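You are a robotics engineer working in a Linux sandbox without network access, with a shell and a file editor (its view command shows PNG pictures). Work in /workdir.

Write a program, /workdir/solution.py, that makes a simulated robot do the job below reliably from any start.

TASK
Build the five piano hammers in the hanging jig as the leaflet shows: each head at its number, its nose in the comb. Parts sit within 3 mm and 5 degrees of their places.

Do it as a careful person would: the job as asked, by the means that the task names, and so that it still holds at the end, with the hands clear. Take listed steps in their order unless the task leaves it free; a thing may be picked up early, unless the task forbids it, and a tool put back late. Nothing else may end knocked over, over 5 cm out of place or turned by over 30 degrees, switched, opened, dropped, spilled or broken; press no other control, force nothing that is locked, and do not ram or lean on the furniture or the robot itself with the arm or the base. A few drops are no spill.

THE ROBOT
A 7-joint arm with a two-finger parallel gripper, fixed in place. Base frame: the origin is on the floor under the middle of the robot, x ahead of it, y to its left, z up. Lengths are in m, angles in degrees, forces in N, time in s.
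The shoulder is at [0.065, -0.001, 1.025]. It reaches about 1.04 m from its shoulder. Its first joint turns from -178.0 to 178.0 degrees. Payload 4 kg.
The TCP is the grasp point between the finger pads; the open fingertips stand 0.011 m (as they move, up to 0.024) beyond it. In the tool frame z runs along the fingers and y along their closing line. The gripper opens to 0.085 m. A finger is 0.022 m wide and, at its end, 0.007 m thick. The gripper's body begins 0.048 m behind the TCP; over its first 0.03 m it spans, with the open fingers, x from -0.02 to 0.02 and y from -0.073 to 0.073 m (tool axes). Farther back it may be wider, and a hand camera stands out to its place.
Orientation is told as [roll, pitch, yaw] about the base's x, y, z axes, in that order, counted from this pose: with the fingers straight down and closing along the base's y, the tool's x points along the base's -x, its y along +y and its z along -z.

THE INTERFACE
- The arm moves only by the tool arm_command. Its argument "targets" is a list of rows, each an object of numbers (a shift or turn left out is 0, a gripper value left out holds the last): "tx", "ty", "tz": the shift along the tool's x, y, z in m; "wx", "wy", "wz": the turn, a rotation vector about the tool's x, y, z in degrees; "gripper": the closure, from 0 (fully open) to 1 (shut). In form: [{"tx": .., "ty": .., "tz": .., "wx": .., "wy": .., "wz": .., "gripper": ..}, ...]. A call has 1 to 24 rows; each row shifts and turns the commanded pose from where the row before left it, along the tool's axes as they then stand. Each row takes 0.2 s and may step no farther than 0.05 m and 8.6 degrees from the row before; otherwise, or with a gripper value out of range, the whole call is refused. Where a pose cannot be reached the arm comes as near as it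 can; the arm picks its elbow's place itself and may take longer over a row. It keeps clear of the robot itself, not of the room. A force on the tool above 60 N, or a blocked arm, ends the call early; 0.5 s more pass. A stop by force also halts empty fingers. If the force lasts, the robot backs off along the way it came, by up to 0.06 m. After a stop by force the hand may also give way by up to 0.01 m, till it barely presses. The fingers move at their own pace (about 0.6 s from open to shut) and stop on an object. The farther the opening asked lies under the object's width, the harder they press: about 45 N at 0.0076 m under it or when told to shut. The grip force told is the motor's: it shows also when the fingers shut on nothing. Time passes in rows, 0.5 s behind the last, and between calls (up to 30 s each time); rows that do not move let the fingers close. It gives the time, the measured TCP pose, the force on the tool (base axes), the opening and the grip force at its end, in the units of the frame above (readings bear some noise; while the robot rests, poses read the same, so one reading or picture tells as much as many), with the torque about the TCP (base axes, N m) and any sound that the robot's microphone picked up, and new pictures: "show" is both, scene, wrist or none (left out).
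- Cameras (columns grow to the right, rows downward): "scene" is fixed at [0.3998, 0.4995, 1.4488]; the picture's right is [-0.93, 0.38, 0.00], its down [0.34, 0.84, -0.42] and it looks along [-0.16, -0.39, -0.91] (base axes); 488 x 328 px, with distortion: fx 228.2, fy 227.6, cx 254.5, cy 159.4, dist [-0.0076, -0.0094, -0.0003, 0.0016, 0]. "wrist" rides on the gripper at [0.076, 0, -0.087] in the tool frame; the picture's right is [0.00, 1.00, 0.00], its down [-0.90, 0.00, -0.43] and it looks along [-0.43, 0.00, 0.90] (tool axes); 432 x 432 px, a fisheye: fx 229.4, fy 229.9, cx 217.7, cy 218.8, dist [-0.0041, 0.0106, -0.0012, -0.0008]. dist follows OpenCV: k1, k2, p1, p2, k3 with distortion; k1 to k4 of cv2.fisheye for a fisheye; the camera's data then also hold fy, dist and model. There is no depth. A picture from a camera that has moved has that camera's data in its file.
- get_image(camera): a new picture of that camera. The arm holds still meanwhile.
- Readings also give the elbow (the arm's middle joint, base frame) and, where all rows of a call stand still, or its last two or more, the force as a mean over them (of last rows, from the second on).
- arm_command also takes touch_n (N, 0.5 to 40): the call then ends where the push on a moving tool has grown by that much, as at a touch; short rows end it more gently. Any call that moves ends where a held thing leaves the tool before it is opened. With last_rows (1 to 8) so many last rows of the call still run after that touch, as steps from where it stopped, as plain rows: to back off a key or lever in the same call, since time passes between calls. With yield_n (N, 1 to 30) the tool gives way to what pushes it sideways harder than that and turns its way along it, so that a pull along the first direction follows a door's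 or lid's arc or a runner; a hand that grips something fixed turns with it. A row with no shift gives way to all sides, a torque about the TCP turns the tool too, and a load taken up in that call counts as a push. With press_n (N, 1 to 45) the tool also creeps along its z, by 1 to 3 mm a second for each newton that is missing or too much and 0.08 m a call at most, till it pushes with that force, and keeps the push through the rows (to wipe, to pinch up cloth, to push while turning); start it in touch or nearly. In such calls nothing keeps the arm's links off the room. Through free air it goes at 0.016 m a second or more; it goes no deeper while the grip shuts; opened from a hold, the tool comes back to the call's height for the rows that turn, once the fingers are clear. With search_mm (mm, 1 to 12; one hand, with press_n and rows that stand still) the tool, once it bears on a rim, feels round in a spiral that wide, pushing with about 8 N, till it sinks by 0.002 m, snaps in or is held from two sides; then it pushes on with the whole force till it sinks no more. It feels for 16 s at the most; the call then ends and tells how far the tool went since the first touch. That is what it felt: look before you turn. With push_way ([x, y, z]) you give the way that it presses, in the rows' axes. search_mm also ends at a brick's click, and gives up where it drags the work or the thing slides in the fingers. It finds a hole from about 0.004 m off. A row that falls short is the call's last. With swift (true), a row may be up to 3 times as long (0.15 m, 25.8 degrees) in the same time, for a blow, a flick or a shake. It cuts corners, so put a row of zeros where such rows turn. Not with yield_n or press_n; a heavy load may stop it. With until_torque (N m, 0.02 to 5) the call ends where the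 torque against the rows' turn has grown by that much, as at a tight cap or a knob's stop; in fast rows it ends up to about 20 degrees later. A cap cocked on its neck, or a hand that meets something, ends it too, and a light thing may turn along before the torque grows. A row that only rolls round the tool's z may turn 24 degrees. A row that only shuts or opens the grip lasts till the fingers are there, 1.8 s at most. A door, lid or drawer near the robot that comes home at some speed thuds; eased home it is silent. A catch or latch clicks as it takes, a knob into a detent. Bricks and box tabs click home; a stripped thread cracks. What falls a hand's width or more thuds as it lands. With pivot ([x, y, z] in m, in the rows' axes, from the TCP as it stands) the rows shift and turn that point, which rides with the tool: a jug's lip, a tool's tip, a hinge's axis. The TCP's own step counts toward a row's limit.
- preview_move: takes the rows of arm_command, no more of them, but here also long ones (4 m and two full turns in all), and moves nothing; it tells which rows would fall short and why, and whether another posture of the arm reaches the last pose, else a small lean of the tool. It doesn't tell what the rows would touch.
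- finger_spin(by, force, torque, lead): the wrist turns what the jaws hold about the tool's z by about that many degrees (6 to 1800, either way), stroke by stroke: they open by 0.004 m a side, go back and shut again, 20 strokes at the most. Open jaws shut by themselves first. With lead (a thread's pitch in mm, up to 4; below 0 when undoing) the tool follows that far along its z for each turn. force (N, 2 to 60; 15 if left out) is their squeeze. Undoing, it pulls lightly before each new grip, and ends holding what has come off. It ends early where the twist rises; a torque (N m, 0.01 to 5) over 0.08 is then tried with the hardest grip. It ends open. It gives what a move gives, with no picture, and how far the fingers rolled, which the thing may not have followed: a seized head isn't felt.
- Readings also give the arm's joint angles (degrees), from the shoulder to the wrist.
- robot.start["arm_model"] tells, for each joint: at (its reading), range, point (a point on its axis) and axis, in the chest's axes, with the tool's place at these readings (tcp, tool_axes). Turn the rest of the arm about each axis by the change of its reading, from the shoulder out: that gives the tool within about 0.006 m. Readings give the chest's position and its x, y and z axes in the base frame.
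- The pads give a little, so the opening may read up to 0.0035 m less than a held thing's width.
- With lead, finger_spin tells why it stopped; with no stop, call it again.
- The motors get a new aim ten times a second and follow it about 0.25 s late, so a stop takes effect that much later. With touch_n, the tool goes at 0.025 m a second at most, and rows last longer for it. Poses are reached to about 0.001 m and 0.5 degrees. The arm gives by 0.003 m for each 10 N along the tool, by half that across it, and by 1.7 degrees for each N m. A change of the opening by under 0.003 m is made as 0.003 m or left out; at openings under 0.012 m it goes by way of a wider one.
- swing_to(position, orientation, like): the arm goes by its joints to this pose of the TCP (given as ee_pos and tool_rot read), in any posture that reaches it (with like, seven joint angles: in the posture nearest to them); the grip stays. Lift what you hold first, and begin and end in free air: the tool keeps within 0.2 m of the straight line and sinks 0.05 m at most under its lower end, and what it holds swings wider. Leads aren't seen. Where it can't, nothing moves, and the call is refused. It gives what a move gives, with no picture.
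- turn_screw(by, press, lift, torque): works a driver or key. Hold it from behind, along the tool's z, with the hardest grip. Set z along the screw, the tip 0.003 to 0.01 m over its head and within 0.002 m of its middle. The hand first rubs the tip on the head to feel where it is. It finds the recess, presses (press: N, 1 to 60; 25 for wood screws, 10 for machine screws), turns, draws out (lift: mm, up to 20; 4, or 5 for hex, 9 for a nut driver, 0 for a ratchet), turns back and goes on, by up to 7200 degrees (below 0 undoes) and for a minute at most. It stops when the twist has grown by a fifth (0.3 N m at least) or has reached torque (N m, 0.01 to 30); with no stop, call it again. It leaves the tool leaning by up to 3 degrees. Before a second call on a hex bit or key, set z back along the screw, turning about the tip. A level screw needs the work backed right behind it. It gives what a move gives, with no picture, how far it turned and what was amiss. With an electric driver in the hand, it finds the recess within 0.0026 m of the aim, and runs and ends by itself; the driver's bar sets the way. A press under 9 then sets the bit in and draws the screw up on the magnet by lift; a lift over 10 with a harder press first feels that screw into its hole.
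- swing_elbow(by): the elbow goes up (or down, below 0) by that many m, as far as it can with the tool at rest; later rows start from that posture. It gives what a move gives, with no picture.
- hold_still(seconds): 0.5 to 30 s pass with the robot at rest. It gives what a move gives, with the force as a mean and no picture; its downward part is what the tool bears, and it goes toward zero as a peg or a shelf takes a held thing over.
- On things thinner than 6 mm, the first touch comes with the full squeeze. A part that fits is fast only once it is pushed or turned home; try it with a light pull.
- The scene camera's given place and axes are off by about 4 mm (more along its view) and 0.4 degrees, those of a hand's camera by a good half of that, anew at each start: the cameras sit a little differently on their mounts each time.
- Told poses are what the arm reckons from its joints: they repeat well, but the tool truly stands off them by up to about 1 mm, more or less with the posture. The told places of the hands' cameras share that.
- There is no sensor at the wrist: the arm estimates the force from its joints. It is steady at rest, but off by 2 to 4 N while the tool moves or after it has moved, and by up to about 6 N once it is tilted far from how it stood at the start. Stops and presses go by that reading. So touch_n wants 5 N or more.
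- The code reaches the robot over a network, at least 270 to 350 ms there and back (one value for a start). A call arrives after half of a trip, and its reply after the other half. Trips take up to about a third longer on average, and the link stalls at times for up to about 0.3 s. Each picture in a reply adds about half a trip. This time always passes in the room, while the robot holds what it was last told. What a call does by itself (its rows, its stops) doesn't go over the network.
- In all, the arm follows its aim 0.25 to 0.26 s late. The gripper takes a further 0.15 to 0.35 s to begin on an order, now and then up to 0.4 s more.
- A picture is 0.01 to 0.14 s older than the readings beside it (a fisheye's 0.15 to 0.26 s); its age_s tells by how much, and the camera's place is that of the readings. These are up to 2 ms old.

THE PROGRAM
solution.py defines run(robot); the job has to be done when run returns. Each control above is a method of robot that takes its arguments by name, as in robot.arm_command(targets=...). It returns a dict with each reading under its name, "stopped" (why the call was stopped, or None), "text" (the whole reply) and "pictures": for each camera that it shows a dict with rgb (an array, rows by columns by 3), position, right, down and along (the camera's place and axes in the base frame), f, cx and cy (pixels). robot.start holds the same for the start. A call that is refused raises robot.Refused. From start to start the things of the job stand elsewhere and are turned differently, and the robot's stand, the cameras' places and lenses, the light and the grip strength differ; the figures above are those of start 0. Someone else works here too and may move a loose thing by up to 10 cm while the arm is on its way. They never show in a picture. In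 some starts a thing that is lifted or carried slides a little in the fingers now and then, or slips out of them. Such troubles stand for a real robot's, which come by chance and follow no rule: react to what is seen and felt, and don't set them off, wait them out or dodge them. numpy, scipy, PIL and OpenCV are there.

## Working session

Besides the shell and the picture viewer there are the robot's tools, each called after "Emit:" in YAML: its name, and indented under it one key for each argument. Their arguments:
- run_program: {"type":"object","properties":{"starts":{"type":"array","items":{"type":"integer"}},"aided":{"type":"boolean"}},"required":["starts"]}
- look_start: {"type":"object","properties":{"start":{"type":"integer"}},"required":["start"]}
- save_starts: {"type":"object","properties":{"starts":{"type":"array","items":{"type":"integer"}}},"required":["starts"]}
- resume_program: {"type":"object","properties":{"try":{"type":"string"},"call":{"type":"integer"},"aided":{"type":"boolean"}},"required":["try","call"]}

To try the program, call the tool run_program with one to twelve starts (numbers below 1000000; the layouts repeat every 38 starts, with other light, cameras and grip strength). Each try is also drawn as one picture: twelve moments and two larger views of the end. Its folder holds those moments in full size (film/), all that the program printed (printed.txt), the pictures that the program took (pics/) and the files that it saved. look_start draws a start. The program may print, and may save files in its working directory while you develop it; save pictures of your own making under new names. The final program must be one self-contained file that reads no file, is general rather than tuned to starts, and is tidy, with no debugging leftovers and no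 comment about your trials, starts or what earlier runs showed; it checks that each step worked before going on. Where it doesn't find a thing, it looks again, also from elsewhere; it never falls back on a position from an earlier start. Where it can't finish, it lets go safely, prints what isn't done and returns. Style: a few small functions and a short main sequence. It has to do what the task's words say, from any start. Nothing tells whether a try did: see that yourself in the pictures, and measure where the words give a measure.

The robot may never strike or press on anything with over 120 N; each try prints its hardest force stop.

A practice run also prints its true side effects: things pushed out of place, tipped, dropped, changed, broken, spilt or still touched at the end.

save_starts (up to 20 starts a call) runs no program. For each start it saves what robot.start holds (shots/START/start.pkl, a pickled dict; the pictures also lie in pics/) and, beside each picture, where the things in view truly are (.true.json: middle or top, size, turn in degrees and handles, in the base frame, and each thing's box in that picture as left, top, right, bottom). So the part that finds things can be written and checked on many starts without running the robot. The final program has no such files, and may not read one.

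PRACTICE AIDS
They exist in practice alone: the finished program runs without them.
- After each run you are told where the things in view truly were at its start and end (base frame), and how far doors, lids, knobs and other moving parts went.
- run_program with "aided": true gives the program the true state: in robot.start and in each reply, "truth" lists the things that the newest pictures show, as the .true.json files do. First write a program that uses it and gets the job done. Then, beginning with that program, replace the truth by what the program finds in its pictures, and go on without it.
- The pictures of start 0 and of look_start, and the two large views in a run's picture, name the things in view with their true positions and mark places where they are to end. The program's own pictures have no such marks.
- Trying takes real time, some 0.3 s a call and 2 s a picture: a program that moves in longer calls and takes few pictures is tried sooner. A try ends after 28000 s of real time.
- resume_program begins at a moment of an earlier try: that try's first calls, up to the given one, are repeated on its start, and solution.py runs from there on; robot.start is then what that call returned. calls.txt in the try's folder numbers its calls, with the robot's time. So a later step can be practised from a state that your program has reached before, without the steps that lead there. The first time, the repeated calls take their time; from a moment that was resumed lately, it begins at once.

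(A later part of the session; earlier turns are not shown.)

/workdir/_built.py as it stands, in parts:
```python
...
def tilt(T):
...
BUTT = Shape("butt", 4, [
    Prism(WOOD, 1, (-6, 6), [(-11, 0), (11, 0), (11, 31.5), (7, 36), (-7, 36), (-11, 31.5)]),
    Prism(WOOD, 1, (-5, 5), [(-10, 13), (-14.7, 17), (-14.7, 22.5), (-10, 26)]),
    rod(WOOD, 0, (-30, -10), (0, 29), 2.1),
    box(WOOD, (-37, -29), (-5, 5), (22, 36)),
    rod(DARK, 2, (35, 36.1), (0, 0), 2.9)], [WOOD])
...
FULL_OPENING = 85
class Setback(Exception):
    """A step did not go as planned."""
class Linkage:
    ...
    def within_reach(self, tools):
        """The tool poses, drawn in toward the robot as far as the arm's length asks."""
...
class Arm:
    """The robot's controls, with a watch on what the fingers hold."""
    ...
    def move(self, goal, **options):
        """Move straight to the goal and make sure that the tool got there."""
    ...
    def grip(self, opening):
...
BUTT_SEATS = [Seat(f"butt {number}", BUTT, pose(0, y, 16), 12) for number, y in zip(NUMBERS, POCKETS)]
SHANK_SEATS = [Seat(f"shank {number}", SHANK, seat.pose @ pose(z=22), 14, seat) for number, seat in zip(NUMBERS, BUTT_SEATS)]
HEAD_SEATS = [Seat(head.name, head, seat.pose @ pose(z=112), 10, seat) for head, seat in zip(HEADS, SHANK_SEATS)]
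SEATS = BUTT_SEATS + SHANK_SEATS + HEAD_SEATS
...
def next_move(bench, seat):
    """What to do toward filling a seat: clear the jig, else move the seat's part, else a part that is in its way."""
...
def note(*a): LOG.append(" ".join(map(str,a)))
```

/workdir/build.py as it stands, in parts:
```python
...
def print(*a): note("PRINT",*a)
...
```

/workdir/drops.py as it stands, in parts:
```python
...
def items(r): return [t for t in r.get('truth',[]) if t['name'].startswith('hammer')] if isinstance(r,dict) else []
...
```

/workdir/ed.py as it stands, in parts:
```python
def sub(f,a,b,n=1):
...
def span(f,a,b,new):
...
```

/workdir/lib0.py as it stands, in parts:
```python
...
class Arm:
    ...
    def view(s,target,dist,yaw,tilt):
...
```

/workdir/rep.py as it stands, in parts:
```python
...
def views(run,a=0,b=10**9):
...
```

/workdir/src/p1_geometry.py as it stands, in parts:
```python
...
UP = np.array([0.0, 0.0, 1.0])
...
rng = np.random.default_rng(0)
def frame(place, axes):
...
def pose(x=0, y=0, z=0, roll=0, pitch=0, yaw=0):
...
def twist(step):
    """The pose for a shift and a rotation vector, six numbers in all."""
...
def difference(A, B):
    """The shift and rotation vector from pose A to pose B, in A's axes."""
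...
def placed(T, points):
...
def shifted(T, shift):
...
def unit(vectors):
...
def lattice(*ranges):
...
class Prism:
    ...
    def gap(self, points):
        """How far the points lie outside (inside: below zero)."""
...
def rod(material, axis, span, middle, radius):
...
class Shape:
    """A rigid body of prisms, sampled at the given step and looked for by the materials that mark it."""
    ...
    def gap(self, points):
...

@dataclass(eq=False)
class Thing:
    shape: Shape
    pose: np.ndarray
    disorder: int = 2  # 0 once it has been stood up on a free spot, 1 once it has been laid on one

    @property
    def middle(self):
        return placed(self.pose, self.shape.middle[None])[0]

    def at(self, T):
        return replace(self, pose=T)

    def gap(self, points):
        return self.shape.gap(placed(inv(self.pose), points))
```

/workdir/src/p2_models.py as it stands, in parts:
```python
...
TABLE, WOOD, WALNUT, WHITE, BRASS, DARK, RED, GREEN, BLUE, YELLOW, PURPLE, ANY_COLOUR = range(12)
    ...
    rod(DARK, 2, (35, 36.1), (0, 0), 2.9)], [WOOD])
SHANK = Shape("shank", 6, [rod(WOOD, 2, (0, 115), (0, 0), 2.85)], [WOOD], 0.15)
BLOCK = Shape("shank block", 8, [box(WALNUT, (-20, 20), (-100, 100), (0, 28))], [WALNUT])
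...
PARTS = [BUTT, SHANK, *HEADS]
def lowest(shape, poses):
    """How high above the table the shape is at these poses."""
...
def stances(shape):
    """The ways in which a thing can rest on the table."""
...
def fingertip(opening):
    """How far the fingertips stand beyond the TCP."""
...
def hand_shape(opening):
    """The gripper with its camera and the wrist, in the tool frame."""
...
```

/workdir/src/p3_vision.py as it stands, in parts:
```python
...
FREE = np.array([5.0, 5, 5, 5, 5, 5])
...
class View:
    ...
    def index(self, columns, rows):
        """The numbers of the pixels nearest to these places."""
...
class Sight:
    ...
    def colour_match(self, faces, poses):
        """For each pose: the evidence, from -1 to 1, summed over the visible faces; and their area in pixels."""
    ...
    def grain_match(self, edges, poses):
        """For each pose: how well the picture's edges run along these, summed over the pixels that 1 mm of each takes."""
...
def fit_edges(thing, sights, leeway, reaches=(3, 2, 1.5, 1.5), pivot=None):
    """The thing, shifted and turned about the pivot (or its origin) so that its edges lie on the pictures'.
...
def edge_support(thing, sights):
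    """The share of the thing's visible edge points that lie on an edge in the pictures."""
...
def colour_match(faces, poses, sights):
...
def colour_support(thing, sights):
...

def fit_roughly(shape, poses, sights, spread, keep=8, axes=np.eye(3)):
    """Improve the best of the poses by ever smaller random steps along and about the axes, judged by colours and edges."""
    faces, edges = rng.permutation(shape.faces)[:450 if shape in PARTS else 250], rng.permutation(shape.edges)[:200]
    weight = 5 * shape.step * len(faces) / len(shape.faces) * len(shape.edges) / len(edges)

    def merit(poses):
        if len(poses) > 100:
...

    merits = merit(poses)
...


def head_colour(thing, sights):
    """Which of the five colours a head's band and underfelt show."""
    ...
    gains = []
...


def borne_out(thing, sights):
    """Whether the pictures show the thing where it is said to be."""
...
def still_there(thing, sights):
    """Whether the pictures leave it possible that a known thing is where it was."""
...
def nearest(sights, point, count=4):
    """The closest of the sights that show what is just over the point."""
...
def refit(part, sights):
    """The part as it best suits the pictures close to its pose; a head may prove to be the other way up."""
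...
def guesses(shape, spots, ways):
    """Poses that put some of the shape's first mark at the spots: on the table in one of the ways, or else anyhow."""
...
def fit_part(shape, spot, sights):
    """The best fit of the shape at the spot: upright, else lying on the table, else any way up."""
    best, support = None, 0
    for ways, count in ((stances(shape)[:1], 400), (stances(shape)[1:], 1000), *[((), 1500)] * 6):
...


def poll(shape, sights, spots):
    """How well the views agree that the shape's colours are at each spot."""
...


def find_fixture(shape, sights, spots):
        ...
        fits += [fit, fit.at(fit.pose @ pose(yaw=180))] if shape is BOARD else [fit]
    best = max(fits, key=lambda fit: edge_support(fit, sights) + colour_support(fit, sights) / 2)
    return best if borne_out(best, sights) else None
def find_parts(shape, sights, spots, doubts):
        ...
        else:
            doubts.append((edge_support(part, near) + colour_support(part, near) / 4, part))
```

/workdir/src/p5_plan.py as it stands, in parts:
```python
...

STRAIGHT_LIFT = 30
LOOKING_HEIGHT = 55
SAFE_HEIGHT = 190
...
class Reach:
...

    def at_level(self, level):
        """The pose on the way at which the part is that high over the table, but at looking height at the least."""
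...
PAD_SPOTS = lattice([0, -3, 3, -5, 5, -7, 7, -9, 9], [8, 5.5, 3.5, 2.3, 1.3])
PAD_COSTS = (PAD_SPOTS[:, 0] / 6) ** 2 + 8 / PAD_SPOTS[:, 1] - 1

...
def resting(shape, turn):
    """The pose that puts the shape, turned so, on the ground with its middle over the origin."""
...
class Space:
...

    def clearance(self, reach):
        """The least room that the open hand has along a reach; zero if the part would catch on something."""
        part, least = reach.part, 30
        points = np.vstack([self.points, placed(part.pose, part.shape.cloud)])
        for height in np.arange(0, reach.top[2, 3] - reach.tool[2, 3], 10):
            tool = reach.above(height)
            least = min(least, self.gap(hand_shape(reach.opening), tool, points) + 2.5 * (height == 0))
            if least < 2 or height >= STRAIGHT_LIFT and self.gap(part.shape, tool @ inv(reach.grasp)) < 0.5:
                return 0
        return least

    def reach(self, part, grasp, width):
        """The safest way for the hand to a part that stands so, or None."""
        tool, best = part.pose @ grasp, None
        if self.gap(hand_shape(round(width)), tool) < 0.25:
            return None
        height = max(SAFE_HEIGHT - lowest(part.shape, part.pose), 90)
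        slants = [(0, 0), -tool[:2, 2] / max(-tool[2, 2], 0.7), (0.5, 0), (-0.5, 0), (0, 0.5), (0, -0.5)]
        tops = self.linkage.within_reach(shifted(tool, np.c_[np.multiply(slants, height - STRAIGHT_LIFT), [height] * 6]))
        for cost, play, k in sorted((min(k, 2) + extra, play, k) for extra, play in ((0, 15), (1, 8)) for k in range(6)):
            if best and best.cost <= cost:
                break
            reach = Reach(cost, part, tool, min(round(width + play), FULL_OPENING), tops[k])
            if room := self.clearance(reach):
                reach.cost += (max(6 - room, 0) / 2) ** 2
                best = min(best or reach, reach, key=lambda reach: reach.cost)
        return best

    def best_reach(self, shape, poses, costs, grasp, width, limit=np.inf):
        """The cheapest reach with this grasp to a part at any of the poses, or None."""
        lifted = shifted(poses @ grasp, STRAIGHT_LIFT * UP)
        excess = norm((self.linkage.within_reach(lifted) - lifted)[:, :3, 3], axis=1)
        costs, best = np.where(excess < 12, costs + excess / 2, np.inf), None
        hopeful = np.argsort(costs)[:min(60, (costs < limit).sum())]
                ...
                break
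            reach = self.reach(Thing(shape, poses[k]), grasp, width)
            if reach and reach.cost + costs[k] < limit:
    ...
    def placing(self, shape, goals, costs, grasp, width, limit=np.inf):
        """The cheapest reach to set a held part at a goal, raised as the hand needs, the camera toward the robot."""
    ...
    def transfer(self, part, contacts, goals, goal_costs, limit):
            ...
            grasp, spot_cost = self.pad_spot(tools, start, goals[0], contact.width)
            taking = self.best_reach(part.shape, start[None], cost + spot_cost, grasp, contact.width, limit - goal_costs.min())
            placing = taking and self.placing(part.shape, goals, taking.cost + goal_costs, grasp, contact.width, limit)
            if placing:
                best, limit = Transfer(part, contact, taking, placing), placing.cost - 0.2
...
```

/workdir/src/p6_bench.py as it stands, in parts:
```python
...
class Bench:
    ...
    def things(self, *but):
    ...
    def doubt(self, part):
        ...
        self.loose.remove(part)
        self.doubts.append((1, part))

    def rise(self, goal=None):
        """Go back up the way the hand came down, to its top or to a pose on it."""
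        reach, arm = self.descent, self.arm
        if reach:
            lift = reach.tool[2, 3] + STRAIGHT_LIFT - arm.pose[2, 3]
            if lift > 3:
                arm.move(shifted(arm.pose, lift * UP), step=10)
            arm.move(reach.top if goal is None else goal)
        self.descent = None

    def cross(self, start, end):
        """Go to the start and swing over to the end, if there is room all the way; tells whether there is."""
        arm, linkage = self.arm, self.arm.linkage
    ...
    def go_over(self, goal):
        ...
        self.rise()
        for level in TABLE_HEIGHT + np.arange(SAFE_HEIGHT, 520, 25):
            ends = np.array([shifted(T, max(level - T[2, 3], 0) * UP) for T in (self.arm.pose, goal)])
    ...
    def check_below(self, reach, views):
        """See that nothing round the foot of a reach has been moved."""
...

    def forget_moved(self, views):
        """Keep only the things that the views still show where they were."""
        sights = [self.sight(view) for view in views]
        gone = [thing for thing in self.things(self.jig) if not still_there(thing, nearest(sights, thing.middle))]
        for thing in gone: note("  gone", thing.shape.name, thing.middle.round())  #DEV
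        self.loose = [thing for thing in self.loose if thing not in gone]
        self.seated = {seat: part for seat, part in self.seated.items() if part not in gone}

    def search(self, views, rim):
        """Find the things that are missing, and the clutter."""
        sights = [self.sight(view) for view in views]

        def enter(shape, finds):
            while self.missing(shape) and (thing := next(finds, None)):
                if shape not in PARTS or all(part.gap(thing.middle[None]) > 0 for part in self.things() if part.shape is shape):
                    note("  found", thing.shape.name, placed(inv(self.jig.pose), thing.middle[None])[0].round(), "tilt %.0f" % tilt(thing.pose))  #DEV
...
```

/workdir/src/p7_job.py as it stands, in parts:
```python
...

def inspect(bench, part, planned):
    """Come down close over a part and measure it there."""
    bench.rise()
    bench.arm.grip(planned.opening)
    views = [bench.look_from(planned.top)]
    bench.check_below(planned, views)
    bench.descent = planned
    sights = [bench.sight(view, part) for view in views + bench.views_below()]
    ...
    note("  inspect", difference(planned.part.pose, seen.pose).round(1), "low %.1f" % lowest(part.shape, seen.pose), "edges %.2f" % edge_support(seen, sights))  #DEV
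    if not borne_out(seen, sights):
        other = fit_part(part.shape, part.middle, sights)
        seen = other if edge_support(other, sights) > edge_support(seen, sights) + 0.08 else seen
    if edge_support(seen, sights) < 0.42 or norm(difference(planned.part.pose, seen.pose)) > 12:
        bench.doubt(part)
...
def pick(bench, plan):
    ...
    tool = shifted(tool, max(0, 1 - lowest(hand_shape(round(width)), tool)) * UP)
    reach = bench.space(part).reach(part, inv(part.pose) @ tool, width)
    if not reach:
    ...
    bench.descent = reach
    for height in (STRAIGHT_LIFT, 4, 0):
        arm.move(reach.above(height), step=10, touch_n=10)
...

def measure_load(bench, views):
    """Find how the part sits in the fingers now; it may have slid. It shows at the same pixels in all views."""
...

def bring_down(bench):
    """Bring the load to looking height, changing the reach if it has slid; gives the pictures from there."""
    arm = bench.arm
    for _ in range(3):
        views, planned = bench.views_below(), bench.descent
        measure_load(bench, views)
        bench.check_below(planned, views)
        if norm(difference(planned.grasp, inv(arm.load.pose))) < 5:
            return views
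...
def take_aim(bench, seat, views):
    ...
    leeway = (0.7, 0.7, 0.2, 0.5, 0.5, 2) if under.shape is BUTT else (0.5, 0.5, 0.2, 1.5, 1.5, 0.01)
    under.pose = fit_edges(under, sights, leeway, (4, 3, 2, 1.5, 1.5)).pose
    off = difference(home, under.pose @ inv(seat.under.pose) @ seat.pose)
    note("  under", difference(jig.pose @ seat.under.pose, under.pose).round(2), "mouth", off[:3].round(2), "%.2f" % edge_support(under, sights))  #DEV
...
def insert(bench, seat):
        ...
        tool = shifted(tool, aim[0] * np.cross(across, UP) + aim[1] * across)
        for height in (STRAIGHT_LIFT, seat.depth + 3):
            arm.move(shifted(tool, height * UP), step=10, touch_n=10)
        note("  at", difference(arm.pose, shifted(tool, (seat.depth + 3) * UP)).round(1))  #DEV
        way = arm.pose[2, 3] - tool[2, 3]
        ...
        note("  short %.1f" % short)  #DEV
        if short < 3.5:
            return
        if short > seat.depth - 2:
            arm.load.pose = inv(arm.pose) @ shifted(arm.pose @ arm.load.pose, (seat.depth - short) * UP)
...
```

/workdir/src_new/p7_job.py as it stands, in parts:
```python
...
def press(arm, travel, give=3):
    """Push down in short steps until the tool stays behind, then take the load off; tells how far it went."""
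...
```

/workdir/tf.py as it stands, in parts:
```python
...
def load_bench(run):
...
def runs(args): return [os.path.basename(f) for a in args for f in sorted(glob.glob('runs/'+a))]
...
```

```bash
cd /workdir; export OMP_NUM_THREADS=1 OPENBLAS_NUM_THREADS=1; cp -r src src_018
python - <<'E'
from ed import *
# models
sub('p2_models.py' if 'SHANK = Shape' in open('src/p2_models.py').read() else 'p1_geometry.py','SHANK = Shape("shank", 6, [rod(WOOD, 2, (0, 115), (0, 0), 2.85)], [WOOD], 0.15)','# Shading makes a round shank look a little thinner than it is.\nSHANK = Shape("shank", 6, [rod(WOOD, 2, (0, 115), (0, 0), 2.6)], [WOOD], 0.15)')
# vision
span('p3_vision.py','def fit_roughly(','def head_colour','''def support(thing, sights):
    return edge_support(thing, sights) + colour_support(thing, sights) / 2


def merits(shape, poses, sights, faces, edges):
    """For each pose: how well these faces and edges of the shape suit the pictures, in pixels."""
    if len(poses) > 100:
        return np.concatenate([merits(shape, half, sights, faces, edges) for half in np.array_split(poses, 2)])
    gain, area = colour_match(faces, poses, sights)
    grain = sum(sight.grain_match(edges, poses) for sight in sights if shape in PARTS)
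    weight = 5 * shape.step * len(faces) / len(shape.faces) * len(shape.edges) / len(edges)
    return gain + weight * grain - 0.03 * np.maximum(-12 - lowest(shape, poses), 0) * area


def fit_roughly(shape, poses, sights, spread, keep=8):
    """Improve the best of the poses by ever smaller random steps."""
    sample = rng.permutation(shape.faces)[:450 if shape in PARTS else 250], rng.permutation(shape.edges)[:200]
    marks = merits(shape, poses, sights, *sample)
    for done in np.linspace(0, 1, 12):
        poses = poses[np.argsort(-marks)[:max(2, round(keep * (1 - done)))], None]
        steps = rng.normal(size=(len(poses), 24, 6)) * spread * 0.15 ** done * rng.random((len(poses), 24, 1))
        steps[:, 0] = 0
        pivots = frame(placed(poses, shape.middle[None])[..., 0, :], np.eye(3))
        young = pivots @ twist(steps) @ inv(pivots) @ poses
        marks = merits(shape, young.reshape(-1, 4, 4), sights, *sample).reshape(len(poses), -1)
        poses, marks = young[np.arange(len(poses)), marks.argmax(1)], marks.max(1)
    return Thing(shape, poses[marks.argmax()])


''')
span('p3_vision.py','    best, support = None, 0','def poll','''    best = None
    for ways, count in ((stances(shape)[:1], 400), (stances(shape)[1:], 1000), *[((), 1500)] * 6):
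        poses = guesses(shape, np.tile(spot, (count, 1)), ways)
        part = refit(fit_roughly(shape, poses, sights, (5, 5, 0, 0, 0, 15) if ways else (5, 5, 5, 17, 17, 17)), sights)
        if not best or support(part, sights) > support(best, sights) + 0.03:
            best = part
        if support(best, sights) > 1.1 or not ways and support(best, sights) < 0.55:
            break
    return best


''')
sub('p3_vision.py','best = max(fits, key=lambda fit: edge_support(fit, sights) + colour_support(fit, sights) / 2)','best = max(fits, key=lambda fit: support(fit, sights))')
sub('p3_vision.py','doubts.append((edge_support(part, near) + colour_support(part, near) / 4, part))','doubts.append((support(part, near), part))')
# planning
span('p5_plan.py','@dataclass(eq=False)\nclass Reach:','    def at_level','''@dataclass(eq=False)
class Reach:
    """How the hand comes down from a top pose to a part, and leaves again. The last stretch is plumb;
    where the part lies under something, a level draw from the side follows it."""
    cost: float
    part: Thing
    tool: np.ndarray
    opening: int
    top: np.ndarray
    draw: np.ndarray

    def above(self, height):
        way = (self.top - self.tool)[:3, 3] - self.draw - STRAIGHT_LIFT * UP
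        slant = max(height - STRAIGHT_LIFT, 0) * way / way[2]
        return shifted(self.tool, self.draw * min(height / DRAW_LIFT, 1) + min(height, STRAIGHT_LIFT) * UP + slant)

''')
sub('p5_plan.py','STRAIGHT_LIFT = 30\n','DRAW_LIFT = 4\nSTRAIGHT_LIFT = 30\n')
sub('p5_plan.py','+ 8 / PAD_SPOTS[:, 1] - 1','+ 12 / PAD_SPOTS[:, 1] - 1.5')
span('p5_plan.py','    def clearance(','    def best_reach','''    def clearance(self, reach):
        """The least room that the open hand has along a reach; zero if the part would catch on something."""
        part, least, drawn = reach.part, 30, reach.draw.any()
        points = np.vstack([self.points, placed(part.pose, part.shape.cloud)])
        for height in np.r_[[1, 2, 3, 4] * drawn, 0:reach.top[2, 3] - reach.tool[2, 3]:10]:
            tool = reach.above(height)
            least = min(least, self.gap(hand_shape(reach.opening), tool, points) + 2.5 * (height < 3))
            loose = height >= (2 if drawn else STRAIGHT_LIFT)
            if least < 2 or loose and self.gap(part.shape, tool @ inv(reach.grasp)) < 0.1 * min(height, 10) - 0.5:
                return 0
        return least

    def reach(self, part, grasp, width, draws=(0,)):
        """The safest way for the hand to a part that stands so, or None."""
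        tool, best = part.pose @ grasp, None
        if self.gap(hand_shape(round(width)), tool) < 0.25:
            return None
        height = max(SAFE_HEIGHT - lowest(part.shape, part.pose), 90)
        slants = [(0, 0), -tool[:2, 2] / max(-tool[2, 2], 0.7), (0.5, 0), (-0.5, 0), (0, 0.5), (0, -0.5)]
        ways = [(min(k, 2) + (play < 15) + 3 * bool(draw), play, draw, k)
                for play in (15, 8) for draw in draws for k in range(2 if draw else 6)]
        for cost, play, draw, k in sorted(ways):
            if best and best.cost <= cost:
                break
            draw = draw * unit(np.cross(tool[:3, 1], UP))
            top = shifted(tool, draw + np.r_[np.multiply(slants[k], height - STRAIGHT_LIFT), height])
            reach = Reach(cost, part, tool, min(round(width + play), FULL_OPENING), self.linkage.within_reach(top), draw)
            if room := self.clearance(reach):
                reach.cost += (max(6 - room, 0) / 2) ** 2
                best = min(best or reach, reach, key=lambda reach: reach.cost)
        return best

''')
sub('p5_plan.py','grasp, width, limit=np.inf):\n        """The cheapest reach with','grasp, width, limit=np.inf, draws=(0,)):\n        """The cheapest reach with')
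sub('p5_plan.py','reach = self.reach(Thing(shape, poses[k]), grasp, width)','reach = self.reach(Thing(shape, poses[k]), grasp, width, draws)')
sub('p5_plan.py','''            taking = self.best_reach(part.shape, start[None], cost + spot_cost, grasp, contact.width, limit - goal_costs.min())
''','''            taking = self.best_reach(part.shape, start[None], cost + spot_cost, grasp, contact.width,
                                     limit - goal_costs.min(), DRAWS)
''')
sub('p5_plan.py','DRAW_LIFT = 4\n','DRAWS = (0, 35, -35)\nDRAW_LIFT = 4\n')
# bench
span('p6_bench.py','    def rise(','    def cross(','''    def rise(self, goal=None):
        """Go back up the way the hand came down, to its top or to a pose on it."""
        arm, reach, self.descent = self.arm, self.descent, None
        if reach:
            if reach.draw.any() and arm.pose[2, 3] < reach.tool[2, 3] + DRAW_LIFT:
                arm.move(shifted(arm.pose, DRAW_LIFT * UP + reach.draw), step=10, touch_n=10)
            lift = reach.tool[2, 3] + STRAIGHT_LIFT - arm.pose[2, 3]
            if lift > 3:
                arm.move(shifted(arm.pose, lift * UP), step=10)
            arm.move(reach.top if goal is None else goal)

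''')
sub('p6_bench.py','np.arange(SAFE_HEIGHT, 520, 25)','np.arange(SAFE_HEIGHT - 50, 520, 25)')
span('p6_bench.py','    def forget_moved(','    def search(','''    def forget_moved(self, views):
        """Keep only the things that the views still show. A seated part may lean, and vouches for the one under it."""
        sights = [self.sight(view) for view in views]
        note("  gone", [(thing.shape.name, thing.middle.round()) for thing in self.things(self.jig) if not still_there(thing, nearest(sights, thing.middle))])  #DEV
        self.loose = [thing for thing in self.loose if still_there(thing, nearest(sights, thing.middle))]
        for seat, part in reversed([*self.seated.items()]):
            near = nearest(sights, part.middle)
            if not still_there(part, near):
                fits = [fit_edges(guess, near, FREE, (12, 8, 5, 3, 2)) for guess in (part, part.at(self.jig.pose @ seat.pose))]
                part.pose = max(fits, key=lambda fit: edge_support(fit, near)).pose
                note("  askew", seat.name, difference(self.jig.pose @ seat.pose, part.pose).round(1), edge_support(part, near))  #DEV
                if edge_support(part, near) < 0.5 and not any(other.under is seat for other in self.seated):
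                    del self.seated[seat]

''')
sub('p6_bench.py','self.doubts.append((1, part))','self.doubts.append((np.inf, part))')
# job
sub('p7_job.py','''    if not borne_out(seen, sights):
        other = fit_part(part.shape, part.middle, sights)
        seen = other if edge_support(other, sights) > edge_support(seen, sights) + 0.08 else seen
''','''    if part.shape is not SHANK and not borne_out(seen, sights):
        other = fit_part(part.shape, part.middle, sights)
        seen = other if support(other, sights) > support(seen, sights) + 0.1 else seen
''')
sub('p7_job.py','.reach(part, inv(part.pose) @ tool, width)','.reach(part, inv(part.pose) @ tool, width, DRAWS)')
sub('p7_job.py','for height in (STRAIGHT_LIFT, 4, 0):','for height in (STRAIGHT_LIFT, DRAW_LIFT, 0):')
span('p7_job.py','def measure_load(','def bring_down','''def slides(load, pads):
    """Poses to which its weight may have drawn and swung the load between the pads."""
    down, lever = -pads[2, :3] * (1, 0, 1), placed(inv(pads), load.middle[None])[0]
    swing = np.clip(np.degrees(np.arctan2(np.cross(lever, down)[1], lever @ down)), -30, 30)
    steps = [(*drop * down, 0, share * swing, 0) for drop, share in lattice(range(13), np.linspace(0, 1, 16))]
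    return pads @ twist(steps) @ inv(pads) @ load.pose


def measure_load(bench, views):
    """Find how the part sits in the fingers now; it may have slid. It shows at the same pixels in all views."""
    load, tool = bench.arm.load, views[0].hand.pose
    sights = [bench.sight(view, load) for view in views]
    for sight in sights:
        sight.view = copy(sight.view)
        sight.view.pose = views[0].pose
    shape, pads = load.shape, tool @ pose(z=fingertip(bench.arm.opening) - 8)
    poses = slides(load.at(tool @ load.pose), pads)
    marks = merits(shape, poses, sights, shape.faces, shape.edges)
    marks[0] += 0.08 * colour_match(shape.faces, poses[:1], sights)[1, 0]
    seen = fit_edges(load.at(poses[marks.argmax()]), sights, (0.7, 0.3, 0.7, 0.3, 1, 0.3), pivot=pads)
    note("  load", "SLID" * int(marks.argmax() > 0), difference(inv(poses[0]) @ pads, inv(seen.pose) @ pads).round(1), "%.2f" % edge_support(seen, sights))  #DEV
    load.pose = inv(tool) @ seen.pose


''')
sub('p7_job.py','''        bench.check_below(planned, views)
        if norm(difference(planned.grasp''','''        if norm(difference(planned.grasp''')
sub('p7_job.py','''    bring_down(bench)
    for height in (STRAIGHT_LIFT, 5):
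        arm.move(shifted(reach.part.pose, height * UP) @ inv(arm.load.pose), step=10, touch_n=10)
    arm.press(5, 1)
''','''    bench.check_below(reach, bring_down(bench))
    for height in (STRAIGHT_LIFT, PRESS_HEIGHT):
        arm.move(shifted(reach.part.pose, height * UP) @ inv(arm.load.pose), step=10, touch_n=10)
    arm.press(PRESS_HEIGHT, 1)
''')
sub('p7_job.py','for height in (STRAIGHT_LIFT, seat.depth + 3):','for height in (STRAIGHT_LIFT, seat.depth + PRESS_HEIGHT):')
sub('p7_job.py','(seat.depth + 3) * UP','(seat.depth + PRESS_HEIGHT) * UP')
sub('p7_job.py','''        if short < 3.5:
            return
''','''        if short < seat.depth / 2 - 1:
            return
''')
sub('p7_job.py','''

def inspect(''','''PRESS_HEIGHT = 8  # how far over the first touch the hand begins to feel its way down


def inspect(''')
sub('p7_job.py','''    under.pose = fit_edges(under, sights, leeway, (4, 3, 2, 1.5, 1.5)).pose
''','''    fits = [fit_edges(guess, sights, leeway, (4, 3, 2, 1.5, 1.5)) for guess in (under, under.at(jig.pose @ seat.under.pose))]
    under.pose = max(fits, key=lambda fit: edge_support(fit, sights)).pose
''')
E
sed -n 1,8p src/p7_job.py; grep -h "short" runs/01[3-8]*/out.txt | head -0; grep -B12 -A8 -h "short 6\|short 5\|short -8\|short -9" runs/01[3-7]*/out.txt | grep -v "press\|still\|unmoved" | cut -c1-150 | head -50; cat mkres.py xr.py tp.py
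```

```text
# ---------------------------------------------------------------- handling parts

# Where the further attempts at a hole aim: along and across the hand.
FURTHER_AIMS = [(0, 0), (0, 0), (1.5, 0), (-1.5, 0), (0, 1.3), (0, -1.3), (3, 0), (-3, 0)]
PRESS_HEIGHT = 8  # how far over the first touch the hand begins to feel its way down


def inspect(bench, part, planned):
[290]   gripped 0.0057 force [0.0, 1.7, 0.3]
[297]   load [ 0.1 -0.2 -0.   0.   0.1  0. ] 0.54 SLID [ 4.5 -0.2 -4.2  0.2 -8.9  0. ] 0.67
[297]   jig [-0.07  0.1  -0.18 -0.   -0.    0.05] 0.75
[297]   under [ 0.27 -0.23  0.14  0.29 -0.4  -0.52] mouth [ 0.11 -0.34  0.14] 0.82
[298]   load [ 0.1 -0.1 -0.   0.1 -0.3  0. ] 0.65 alt [-4.5 -0.4 12.5 -0.  -0.1  0. ] 0.63
[298]   jig [-0.01  0.11 -0.16  0.   -0.    0.03] 0.75
[298]   under [ 0.27 -0.24  0.12  0.32 -0.46 -0.62] mouth [ 0.09 -0.36  0.12] 0.85
[299]   at [ 0.2  0.1  0.4  0.  -0.3 -0.2]
[304]   short 6.4
[309]   load [-0.1  0.2 -0.   0.  -0.   0. ] 0.59 alt [-1.1  0.2  4.3  0.  -0.2  0. ] 0.61
[309]   jig [ 0.03  0.12 -0.2   0.   -0.    0.03] 0.76
[309]   under [ 0.1  -0.12  0.17  0.24 -0.55 -0.38] mouth [-0.11 -0.21  0.17] 0.85
[310]   load [ 0.   0.  -0.  -0.1  0.   0. ] 0.59 alt [-9.3  0.4 11.7  0.1  2.7 -0. ] 0.56
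[310]   jig [-0.06  0.17 -0.2   0.   -0.    0.03] 0.75
[310]   under [ 0.21 -0.14  0.17  0.2  -0.62 -0.62] mouth [-0.02 -0.21  0.17] 0.82
[311]   at [-0.7  0.6 -0.2 -0.2 -0.  -0.2]
[316]   short 6.0
[321]   load [-0.1  0.1 -0.   0.1  0.1  0. ] 0.60 alt [-15.7   0.2   7.4   0.2   6.8  -0. ] 0.63
[321]   jig [-0.13  0.29 -0.3  -0.    0.    0.04] 0.75
[321]   under [ 0.48 -0.31  0.29  0.25 -0.67 -0.49] mouth [ 0.22 -0.41  0.29] 0.80
[322]   load [-0.   0.  -0.   0.1  0.3  0. ] 0.57 alt [-11.5  -0.1   1.8   0.    5.7  -0. ] 0.67
[322]   jig [-0.05  0.31 -0.3  -0.   -0.    0.03] 0.75
[322]   under [ 0.49 -0.29  0.29  0.28 -0.78 -0.68] mouth [ 0.19 -0.39  0.29] 0.81
[323]   at [0.1 0.4 0.4 0.2 0.2 0.2]
[331]   short -9.4
[336]   seated [-0.  -0.5  0.4 -0.3  0.3 -0. ] 0.32
[336] PRINT shank 1: the shank 1 did not stay in its place; looking again
[366]    fit leaflet [  95. -741.  873.] tilt 0 colour 0.75 edges 0.51 views 11
[366]    fit shank block [ 383. -342.  754.] tilt 0 colour 0.93 edges 0.97 views 11
[366]    fit shank [ 387. -262.  804.] tilt 1 colour 0.43 edges 0.75 views 11
[366]    fit shank [ 385. -302.  804.] tilt 0 colour 0.33 edges 0.82 views 11
[366]    fit shank [ 383. -342.  804.] tilt 0 colour 0.25 edges 0.77 views 11
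[366]    fit shank [ 380. -382.  803.] tilt 0 colour 0.40 edges 0.76 views 11
--
[328]   under [-0.05 -0.14  0.51  0.03 -0.11  0.26] mouth [-0.09 -0.15  0.51] 0.83
[329]   load [ 0.1 -0.   0.   0.1 -0.2  0. ] 0.57 SLID [  1.8  -0.1 -11.3   0.    4.    0. ] 0.70
[329]   jig [ 0.07  0.22 -0.09  0.    0.    0.01] 0.76
[329]   under [-0.08 -0.15  0.57  0.06 -0.04  0.26] mouth [-0.09 -0.18  0.57] 0.81
[330]   at [-0.   0.3 -0.1 -0.4  0.  -0.1]
[338]   short -8.7
[343]   seated [-0.3  0.2 -0.   0.1  0.  -0. ] 0.74
[343] fit shank 88 t 861.4 cost 0.0 0.4 lean 0 0
[350]   inspect [-0.1  0.4 -0.4  0.5 -0.  -0. ] low 5.6
[350]    fit shank [ 290. -466.  803.] tilt 1 colour 0.52 edges 0.69 views 4
[353]   at [-0.  -0.  -0.2  0.   0.1 -0.4]
[354]   gripped 0.0055 force [1.1, 0.2, 0.4]
[362]   load [ 0.3  0.1  0.   0.  -0.3  0. ] 0.69 alt [ 6.7  0.1  0.1 -0.1 -0.8 -0. ] 0.63
"""mkres.py run: prints source that restores the arm model, jig and mount of a run"""
from rep import *
from state import start_of
run=sys.argv[1];st=start_of(run);J,m=mount_of(run)
print('''
def restored(robot):
    robot.start={**%r,**robot.start}
    robot.start["arm_model"]=%r
    bench=Bench(Arm(robot));bench.jig=Thing(JIG,np.array(%r));bench.arm.mount=np.array(%r)
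    return bench
def tell(bench,tag,near=70):
    r=bench.arm.reading;J=inv(bench.jig.pose);me=placed(J,bench.arm.pose[None,:3,3])[0]
    for t in r.get("truth",[]):
        c=placed(J,np.array([t["centre"]])*1000)[0]
        if t["name"].startswith("hammer") and abs(c[1]-me[1])<near: note("TRUE",tag,t["name"],c.round(1),t["tilt"],t["yaw"],t["foot_top_z"])
'''%({k:st[k] for k in('chest position','chest axes')},st['arm_model'],J.tolist(),m.tolist()))
ROUNDS = 5
"""tp.py runs: plans the whole job on the saved benches"""
from tf import *
def plan_all(b,verbose=False):
    out=[]
    for _ in range(30):
        seats=open_seats(b)
        if not seats: break
        t0=time.process_time()
        try: plan,seat=next_move(b,seats[0])
        except Setback as e: out.append('FAIL %s'%e);break
        dt=time.process_time()-t0
        b.loose.remove(plan.part)
        if seat: b.seated[seat]=Thing(seat.shape,b.jig.pose@seat.pose)
        else: b.loose.append(Thing(plan.part.shape,plan.placing.part.pose,int(tilt(plan.placing.part.pose)>30)))
        s='%s>%s c%.0f/%.0f l%.0f/%.0f'%(plan.part.shape.name.replace('head ','h')[:3],seat.name.split()[1] if seat else 'T%.0f'%tilt(plan.placing.part.pose),plan.taking.cost,plan.placing.cost,180-tilt(plan.taking.tool),180-tilt(plan.placing.tool))
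        if plan.contact is not CONTACTS[plan.part.shape][0]: s+=' w%.0f'%plan.contact.width
        if dt>2: s+=' %.0fs'%dt
        if verbose or not seat or plan.placing.cost>5 or dt>2: out.append(s)
    return out
def one(run):
    t0=time.process_time();o=plan_all(load_bench(run),len(sys.argv)==2 and '*' not in sys.argv[1])
    print(run[2:].replace('_start',':'),'%.0fs'%(time.process_time()-t0),*o,sep=' | ',flush=True)
if __name__=='__main__': Pool(2).map(one,runs(sys.argv[1:]),1)
```

```bash
cd /workdir; export OMP_NUM_THREADS=1 OPENBLAS_NUM_THREADS=1
python - <<'E'
from ed import *
sub('p5_plan.py','''            loose = height >= (2 if drawn else STRAIGHT_LIFT)
            if least < 2 or loose and self.gap(part.shape, tool @ inv(reach.grasp)) < 0.1 * min(height, 10) - 0.5:
''','''            free = height >= (10 if drawn else STRAIGHT_LIFT)
            if least < 2 or free and self.gap(part.shape, tool @ inv(reach.grasp)) < 0.5:
''')
sub('p6_bench.py','arm.move(shifted(arm.pose, DRAW_LIFT * UP + reach.draw), step=10, touch_n=10)','arm.move(reach.above(DRAW_LIFT), step=10, touch_n=10)')
sub('p5_plan.py','np.r_[[1, 2, 3, 4] * drawn,','np.r_[[1, 2, 3, 4] * int(drawn),')
E
cat > tq.py <<'E'
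"""tq.py kind n: plans the recovery of parts dropped at random round the jig"""
from tf import *
from scipy.spatial import ConvexHull
R=np.random.default_rng(int(sys.argv[3]) if sys.argv[3:] else 1)
def staged(run,n):
    b=load_bench(run)
    for seat in SEATS[:n+1]:
        b.loose.remove(next(p for p in b.loose if p.shape is seat.shape))
    for seat in SEATS[:n]: b.seated[seat]=Thing(seat.shape,b.jig.pose@seat.pose)
    return b
def hit(b,p,m=-.3):
    c=placed(p.pose,p.shape.cloud)
    return min(t.gap(c).min() for t in b.things())<m
def floor(things,P,top):
    h=np.zeros(len(P))
    for t in things:
        for pr in t.shape.prisms:
            if placed(t.pose,pr.corners)[:,2].min()>740+top: continue
            for z in np.arange(60,0,-1.): h=np.maximum(h,z*(pr.gap(placed(inv(t.pose),np.c_[P[:,:2],np.full(len(P),740+z)]))<0))
    return h
def dropped(b,shape):
    while True:
        c=placed(b.jig.pose,np.array([[R.uniform(-130,110),R.uniform(-190,190),0]]))[0];yaw=R.uniform(0,360)
        if shape is SHANK:
            s=np.linspace(-57,57,39);P=c+np.outer(s,[np.cos(np.radians(yaw)),np.sin(np.radians(yaw)),0]);h=floor(b.things(),P,R.choice([14,60]))
            best=min(((np.max(h-k*s),k) for k in np.linspace(-.8,.8,161)))
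            p=Thing(SHANK,pose(c[0],c[1],740+best[0]+3.2,yaw=yaw)@pose(pitch=90-np.degrees(np.arctan(best[1])))@pose(z=-57.5))
            if abs(best[1])<1e-6: p.pose=shifted(p.pose,-.6*UP)
        else:
            w=stances(shape)[R.choice([1,2,1,2,1,2,3,4] if shape is BUTT else [1,2,1,2,0,3])]
            T=pose(*c,yaw=yaw)@resting(shape,w);h=floor(b.things(),placed(T,shape.corners),14)
            if np.ptp(h)>1.5: continue
            p=Thing(shape,shifted(T,(h.max()+.7*(h.max()>0))*UP))
        if not hit(b,p): return p
def recover(b,p,seat):
    out=[];b.loose=[t for t in b.loose if t.shape is not seat.shape]+[p] if p.shape in(BUTT,SHANK) and False else b.loose+[p]
    keep=[t for t in b.loose if t.shape is p.shape and t is not p]
    for t in keep: b.loose.remove(t);b.clutter=np.vstack([b.clutter,placed(t.pose,t.shape.cloud)])
    for _ in range(5):
        t0=time.process_time()
        try: plan,s=next_move(b,seat)
        except Setback as e: return out+['FAIL %.0fs'%(time.process_time()-t0)]
        b.loose.remove(plan.part)
        out.append('%s>%s c%.0f/%.0f l%.0f/%.0f w%.0f%s %.0fs'%(plan.part.shape.name[:4],'seat' if s else 'T%.0f'%tilt(plan.placing.part.pose),plan.taking.cost,plan.placing.cost,180-tilt(plan.taking.tool),180-tilt(plan.placing.tool),plan.contact.width,' draw'*int(plan.taking.draw.any()),time.process_time()-t0))
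        if s: return out
        b.loose.append(Thing(plan.part.shape,plan.placing.part.pose,int(tilt(plan.placing.part.pose)>30)))
    return out+['LOOP']
if __name__=='__main__':
    kind=['butt','shank','head'].index(sys.argv[1]);RS=runs(['015*']);fails=[]
    for i in range(int(sys.argv[2])):
        run=R.choice(RS);n=5*kind+R.integers(5);b=staged(run,n);p=dropped(b,SEATS[n].shape);L=inv(b.jig.pose)@p.pose
        d=L[:3,2] if kind==1 else L[:3,0]
        o=recover(b,p,SEATS[n])
        print(i,run[-2:],n,placed(L,p.shape.middle[None])[0].round(),'tilt %.0f dir %.0f'%(tilt(p.pose),np.degrees(np.arctan2(d[1],d[0]))),*o,sep=' | ',flush=True)
        if o[-1][:4] in('FAIL','LOOP'): fails.append((run,n,p.pose))
    pickle.dump(fails,open('fails_%s.pkl'%sys.argv[1],'wb'))
E
timeout 560 python tq.py shank 30
```

```text
0 | 43 | 7 | [  98. -135.   12.] | tilt 98 dir -18 | shan>seat c13/15 l33/65 w6 2s
1 | 41 | 9 | [ 69. -35.  20.] | tilt 79 dir -162 | head>T0 c2/11 l5/15 w11 10s | FAIL 26s
2 | 39 | 5 | [-57. -18.  17.] | tilt 77 dir 48 | shan>T90 c8/29 l3/10 w6 draw 23s | head>T0 c3/13 l5/20 w11 4s | shan>seat c10/10 l60/30 w6 3s
3 | 42 | 7 | [-81. -90.   3.] | tilt 90 dir -90 | shan>seat c19/21 l30/60 w6 4s
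4 | 41 | 7 | [105. 175.  25.] | tilt 110 dir -99 | head>T0 c2/11 l5/15 w11 1s | shan>seat c5/6 l10/60 w6 1s
5 | 41 | 7 | [-102.   47.    3.] | tilt 90 dir -80 | head>T0 c2/12 l9/20 w11 1s | shan>seat c19/21 l30/60 w6 3s
6 | 42 | 8 | [  90. -175.   13.] | tilt 80 dir -170 | shan>seat c11/13 l20/60 w6 2s
7 | 43 | 6 | [  51. -134.   33.] | tilt 72 dir -65 | shan>seat c3/4 l47/25 w6 1s
8 | 38 | 8 | [-110.  135.    3.] | tilt 90 dir -50 | head>T0 c12/21 l44/40 w10 draw 6s | shan>seat c19/21 l30/60 w6 2s
9 | 48 | 9 | [-17. -86.  55.] | tilt 88 dir 3 | shan>seat c7/9 l22/70 w6 1s
10 | 45 | 6 | [-71. 102.   3.] | tilt 90 dir 76 | shan>seat c20/21 l30/60 w6 2s
11 | 47 | 6 | [-54.  73.  41.] | tilt 57 dir 19 | head>T90 c5/26 l24/5 w14 10s | shan>seat c9/11 l13/70 w6 draw 1s
12 | 42 | 7 | [-67. -30.  11.] | tilt 83 dir 38 | shan>T90 c9/31 l2/5 w6 draw 11s | shan>seat c11/12 l45/45 w6 1s
13 | 42 | 8 | [-39.  86.  15.] | tilt 90 dir -125 | FAIL 8s
14 | 43 | 9 | [ -68. -162.   11.] | tilt 97 dir 93 | head>T0 c0/10 l10/5 w11 0s | shan>seat c17/19 l18/65 w6 1s
15 | 49 | 8 | [  37. -141.   22.] | tilt 72 dir 135 | shan>seat c8/10 l22/50 w6 3s
16 | 43 | 7 | [-104. -113.    3.] | tilt 90 dir 102 | head>T0 c0/9 l10/5 w11 1s | shan>seat c19/21 l30/60 w6 2s
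17 | 40 | 6 | [-74. 130.  10.] | tilt 97 dir 140 | shan>seat c12/12 l62/35 w6 2s
18 | 49 | 5 | [-126.  -75.    3.] | tilt 90 dir -0 | head>T90 c5/26 l23/5 w14 11s | shan>seat c20/21 l30/60 w6 1s
19 | 42 | 6 | [-43.  99.  22.] | tilt 72 dir 10 | shan>T90 c5/26 l8/10 w6 15s | shan>seat c9/10 l55/35 w6 2s
20 | 39 | 7 | [-41.  -9.  21.] | tilt 73 dir 46 | head>T0 c3/13 l5/20 w11 13s | FAIL 23s
21 | 40 | 5 | [101.  15.   9.] | tilt 96 dir -81 | FAIL 5s
22 | 44 | 9 | [-122. -119.    3.] | tilt 90 dir -117 | head>T0 c2/12 l10/5 w10 8s | shan>seat c20/21 l30/60 w6 2s
23 | 43 | 7 | [-92. 172.  20.] | tilt 73 dir 56 | head>T0 c0/10 l10/5 w11 0s | shan>seat c10/11 l43/30 w6 1s
24 | 44 | 8 | [-119. -124.    3.] | tilt 90 dir 69 | head>T0 c2/12 l10/5 w10 9s | shan>seat c19/21 l30/60 w6 2s
25 | 44 | 6 | [ 31. 131.  33.] | tilt 62 dir -22 | shan>seat c15/17 l58/60 w6 draw 1s
26 | 38 | 5 | [ -44. -154.   10.] | tilt 96 dir -144 | head>T0 c11/22 l49/45 w10 draw 6s | shan>seat c17/18 l26/70 w6 1s
27 | 38 | 6 | [-67. -80.  17.] | tilt 77 dir 35 | head>T0 c12/22 l44/40 w10 draw 7s | shan>T90 c5/26 l3/10 w6 9s | shan>seat c10/10 l60/30 w6 2s
28 | 46 | 7 | [-110. -108.    3.] | tilt 90 dir -121 | head>T0 c2/13 l7/5 w10 5s | shan>seat c19/21 l30/60 w6 2s
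29 | 38 | 7 | [-115. -155.    3.] | tilt 90 dir -13 | head>T0 c12/21 l44/40 w10 draw 6s | shan>seat c20/21 l30/60 w6 2s
```

```bash
cd /workdir; export OMP_NUM_THREADS=1 OPENBLAS_NUM_THREADS=1
cat > xd.py <<'E'

PATIENCE = 3
_R = np.random.default_rng()
_todo = {s.name for group in (BUTT_SEATS, SHANK_SEATS, HEAD_SEATS) for s in _R.choice(group, 1 + (group is SHANK_SEATS), replace=False)}
_fit_in, _swing = fit_in, Arm.swing
Arm.drop = False
def fit_in(bench, reach, seat):
    if seat.name in _todo:
        _todo.remove(seat.name); bench.arm.drop = True
    _fit_in(bench, reach, seat)
def swing(self, tools, angles):
    if self.load and self.drop and (_R.random() < 0.6 or self.drop == 2):
        j = _R.integers(4); self.drop = False
        _swing(self, tools[:j + 1], self.angles + (angles - self.angles) * (j + 1) / 4)
        lost = self.load; note("DROP", lost.shape.name, self.pose[:3, 3].round())
        self.grip(self.opening + 12); self.grip(0)
        raise Setback(f"the {lost.shape.name} was dropped for practice")
    if self.load and self.drop: self.drop = 2
    _swing(self, tools, angles)
Arm.swing = swing
E
python build.py xd.py; python lint.py | tail -8
(timeout 1500 python tq.py butt 30 > tq_butt.txt 2>&1; timeout 1500 python tq.py head 30 > tq_head.txt 2>&1) > /dev/null 2>&1 &
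```

```text
unused local rest in free_places
unused local but in things
unused local level in go_over
unused local swing in slides
unused local leeway in take_aim
unused local bench in open_seats
unused globals ['BLUE', 'GREEN', 'Seat', 'YELLOW', 'head_contacts', 'head_shape']
longest 389 lines 1670
```

Emit:
run_program:
  starts: [126,127,130]
  aided: true

```text
start 126: the program ran to its end; ended at 752 s after 265 calls; force stops 0; side effects: none; picture: runs/019_start126/film.png
truly, at the start (base frame, m): hammer butt middle [0.535, -0.051, 0.758], turned 78.0 degrees; hammer shank middle [0.516, -0.16, 0.803], turned -134.0 degrees; hammer head middle [0.329, -0.454, 0.756], turned -123.0 degrees; hammer butt middle [0.692, -0.18, 0.758], turned -2.0 degrees; hammer shank middle [0.545, -0.187, 0.803], turned -134.0 degrees; hammer head middle [0.198, -0.326, 0.754], turned 12.0 degrees; hammer butt middle [0.614, -0.181, 0.758], turned 52.0 degrees; hammer shank middle [0.574, -0.215, 0.803], turned -134.0 degrees; hammer head middle [0.236, -0.517, 0.778], turned 128.0 degrees; hammer butt middle [0.616, -0.352, 0.758], turned 113.0 degrees; hammer shank middle [0.603, -0.243, 0.803], turned -134.0 degrees; hammer head middle [0.156, -0.412, 0.778], turned 128.0 degrees; hammer butt middle [0.554, -0.408, 0.758], turned -92.0 degrees; hammer shank middle [0.632, -0.271, 0.803], turned -134.0 degrees; hammer head middle [0.183, -0.447, 0.778], turned 128.0 degrees; shank block middle [0.574, -0.215, 0.754], turned -134.0 degrees
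truly, at the end (base frame, m): hammer butt middle [0.436, -0.149, 0.746], turned -151.0 degrees; hammer shank middle [0.516, -0.16, 0.803], turned -134.0 degrees; hammer head middle [0.286, -0.259, 0.756], turned -119.0 degrees; hammer butt middle [0.445, -0.287, 0.774], turned -135.0 degrees; hammer shank middle [0.545, -0.187, 0.803], turned -134.0 degrees; hammer head middle [0.198, -0.326, 0.754], turned 12.0 degrees; hammer butt middle [0.614, -0.181, 0.758], turned 52.0 degrees; hammer shank middle [0.574, -0.215, 0.803], turned -134.0 degrees; hammer head middle [0.236, -0.517, 0.778], turned 128.0 degrees; hammer butt middle [0.474, -0.257, 0.774], turned -135.0 degrees; hammer shank middle [0.603, -0.243, 0.803], turned -134.0 degrees; hammer head middle [0.156, -0.412, 0.778], turned 128.0 degrees; hammer butt middle [0.327, -0.259, 0.764], turned 80.0 degrees; hammer shank middle [0.632, -0.271, 0.803], turned -134.0 degrees; hammer head middle [0.183, -0.447, 0.778], turned 128.0 degrees; shank block middle [0.574, -0.215, 0.754], turned -134.0 degrees

start 127: the program ran to its end; ended at 2173 s after 864 calls; force stops 0; side effects: none; picture: runs/019_start127/film.png
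truly, at the start (base frame, m): hammer butt middle [0.301, 0.299, 0.758], turned -124.0 degrees; hammer shank middle [0.444, 0.388, 0.803], turned -97.0 degrees; hammer head middle [0.549, -0.032, 0.778], turned 178.0 degrees; hammer butt middle [0.343, 0.395, 0.758], turned 80.0 degrees; hammer shank middle [0.484, 0.383, 0.803], turned -97.0 degrees; hammer head middle [0.388, 0.088, 0.754], turned -127.0 degrees; hammer butt middle [0.362, 0.467, 0.758], turned -116.0 degrees; hammer shank middle [0.524, 0.378, 0.803], turned -97.0 degrees; hammer head middle [0.593, -0.033, 0.778], turned 178.0 degrees; hammer butt middle [0.502, 0.306, 0.758], turned 56.0 degrees; hammer shank middle [0.563, 0.373, 0.803], turned -97.0 degrees; hammer head middle [0.461, -0.028, 0.778], turned 178.0 degrees; hammer butt middle [0.384, 0.228, 0.758], turned 111.0 degrees; hammer shank middle [0.603, 0.368, 0.803], turned -97.0 degrees; hammer head middle [0.505, -0.03, 0.778], turned 178.0 degrees; shank block middle [0.524, 0.378, 0.754], turned -97.0 degrees
truly, at the end (base frame, m): hammer butt middle [0.467, 0.17, 0.774], turned -90.0 degrees; hammer shank middle [0.48, 0.128, 0.835], turned 30.0 degrees; hammer head middle [0.548, -0.031, 0.778], turned 178.0 degrees; hammer butt middle [0.467, 0.086, 0.774], turned -90.0 degrees; hammer shank middle [0.48, 0.17, 0.835], turned 30.0 degrees; hammer head middle [0.352, 0.091, 0.754], turned -90.0 degrees; hammer butt middle [0.467, 0.128, 0.774], turned -90.0 degrees; hammer shank middle [0.48, 0.254, 0.835], turned 30.0 degrees; hammer head middle [0.592, -0.033, 0.778], turned 178.0 degrees; hammer butt middle [0.467, 0.212, 0.774], turned -90.0 degrees; hammer shank middle [0.48, 0.213, 0.835], turned 30.0 degrees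; hammer head middle [0.325, -0.12, 0.75], turned -120.0 degrees; hammer butt middle [0.467, 0.254, 0.774], turned -90.0 degrees; hammer head middle [0.654, 0.121, 0.748], turned 60.0 degrees; soft pedal middle [0.441, -0.224, 0.748], turned -90.0 degrees; sustain pedal middle [0.419, -0.289, 0.748], turned -90.0 degrees

start 130: the program ran to its end; ended at 2415 s after 869 calls; force stops 0; side effects: none; picture: runs/019_start130/film.png
truly, at the start (base frame, m): hammer butt middle [0.254, -0.224, 0.758], turned 42.0 degrees; hammer shank middle [0.343, -0.39, 0.803], turned -180.0 degrees; hammer head middle [-0.028, -0.484, 0.778], turned 91.0 degrees; hammer butt middle [0.438, -0.509, 0.758], turned 168.0 degrees; hammer shank middle [0.344, -0.43, 0.803], turned -180.0 degrees; hammer head middle [-0.129, -0.298, 0.754], turned 165.0 degrees; hammer butt middle [0.223, -0.323, 0.758], turned -14.0 degrees; hammer shank middle [0.344, -0.47, 0.803], turned -180.0 degrees; hammer head middle [-0.027, -0.528, 0.778], turned 91.0 degrees; hammer butt middle [0.239, -0.52, 0.758], turned 101.0 degrees; hammer shank middle [0.344, -0.51, 0.803], turned -180.0 degrees; hammer head middle [-0.029, -0.396, 0.778], turned 91.0 degrees; hammer butt middle [0.462, -0.344, 0.758], turned -84.0 degrees; hammer shank middle [0.345, -0.55, 0.803], turned -180.0 degrees; hammer head middle [-0.028, -0.44, 0.778], turned 91.0 degrees
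truly, at the end (base frame, m): hammer butt middle [0.212, -0.367, 0.774], turned -180.0 degrees; hammer shank middle [0.231, -0.441, 0.755], turned -59.0 degrees; hammer head middle [-0.027, -0.484, 0.778], turned 90.0 degrees; hammer butt middle [0.17, -0.367, 0.774], turned -180.0 degrees; hammer head middle [-0.129, -0.298, 0.754], turned 165.0 degrees; hammer butt middle [0.254, -0.367, 0.774], turned -180.0 degrees; hammer head middle [-0.027, -0.528, 0.778], turned 91.0 degrees; hammer butt middle [0.128, -0.367, 0.774], turned 180.0 degrees; hammer head middle [0.105, -0.555, 0.75], turned 30.0 degrees; hammer butt middle [0.086, -0.367, 0.774], turned 180.0 degrees; hammer head middle [-0.028, -0.44, 0.778], turned 90.0 degrees; soft pedal middle [-0.225, -0.341, 0.748], turned 180.0 degrees; sustain pedal middle [-0.289, -0.319, 0.748], turned 180.0 degrees; sostenuto pedal middle [-0.348, -0.341, 0.747], turned 180.0 degrees; peg board middle [-0.026, -0.44, 0.761], turned -179.0 degrees; cross screwdriver middle [-0.295, -0.512, 0.755], turned 0.0 degrees
```

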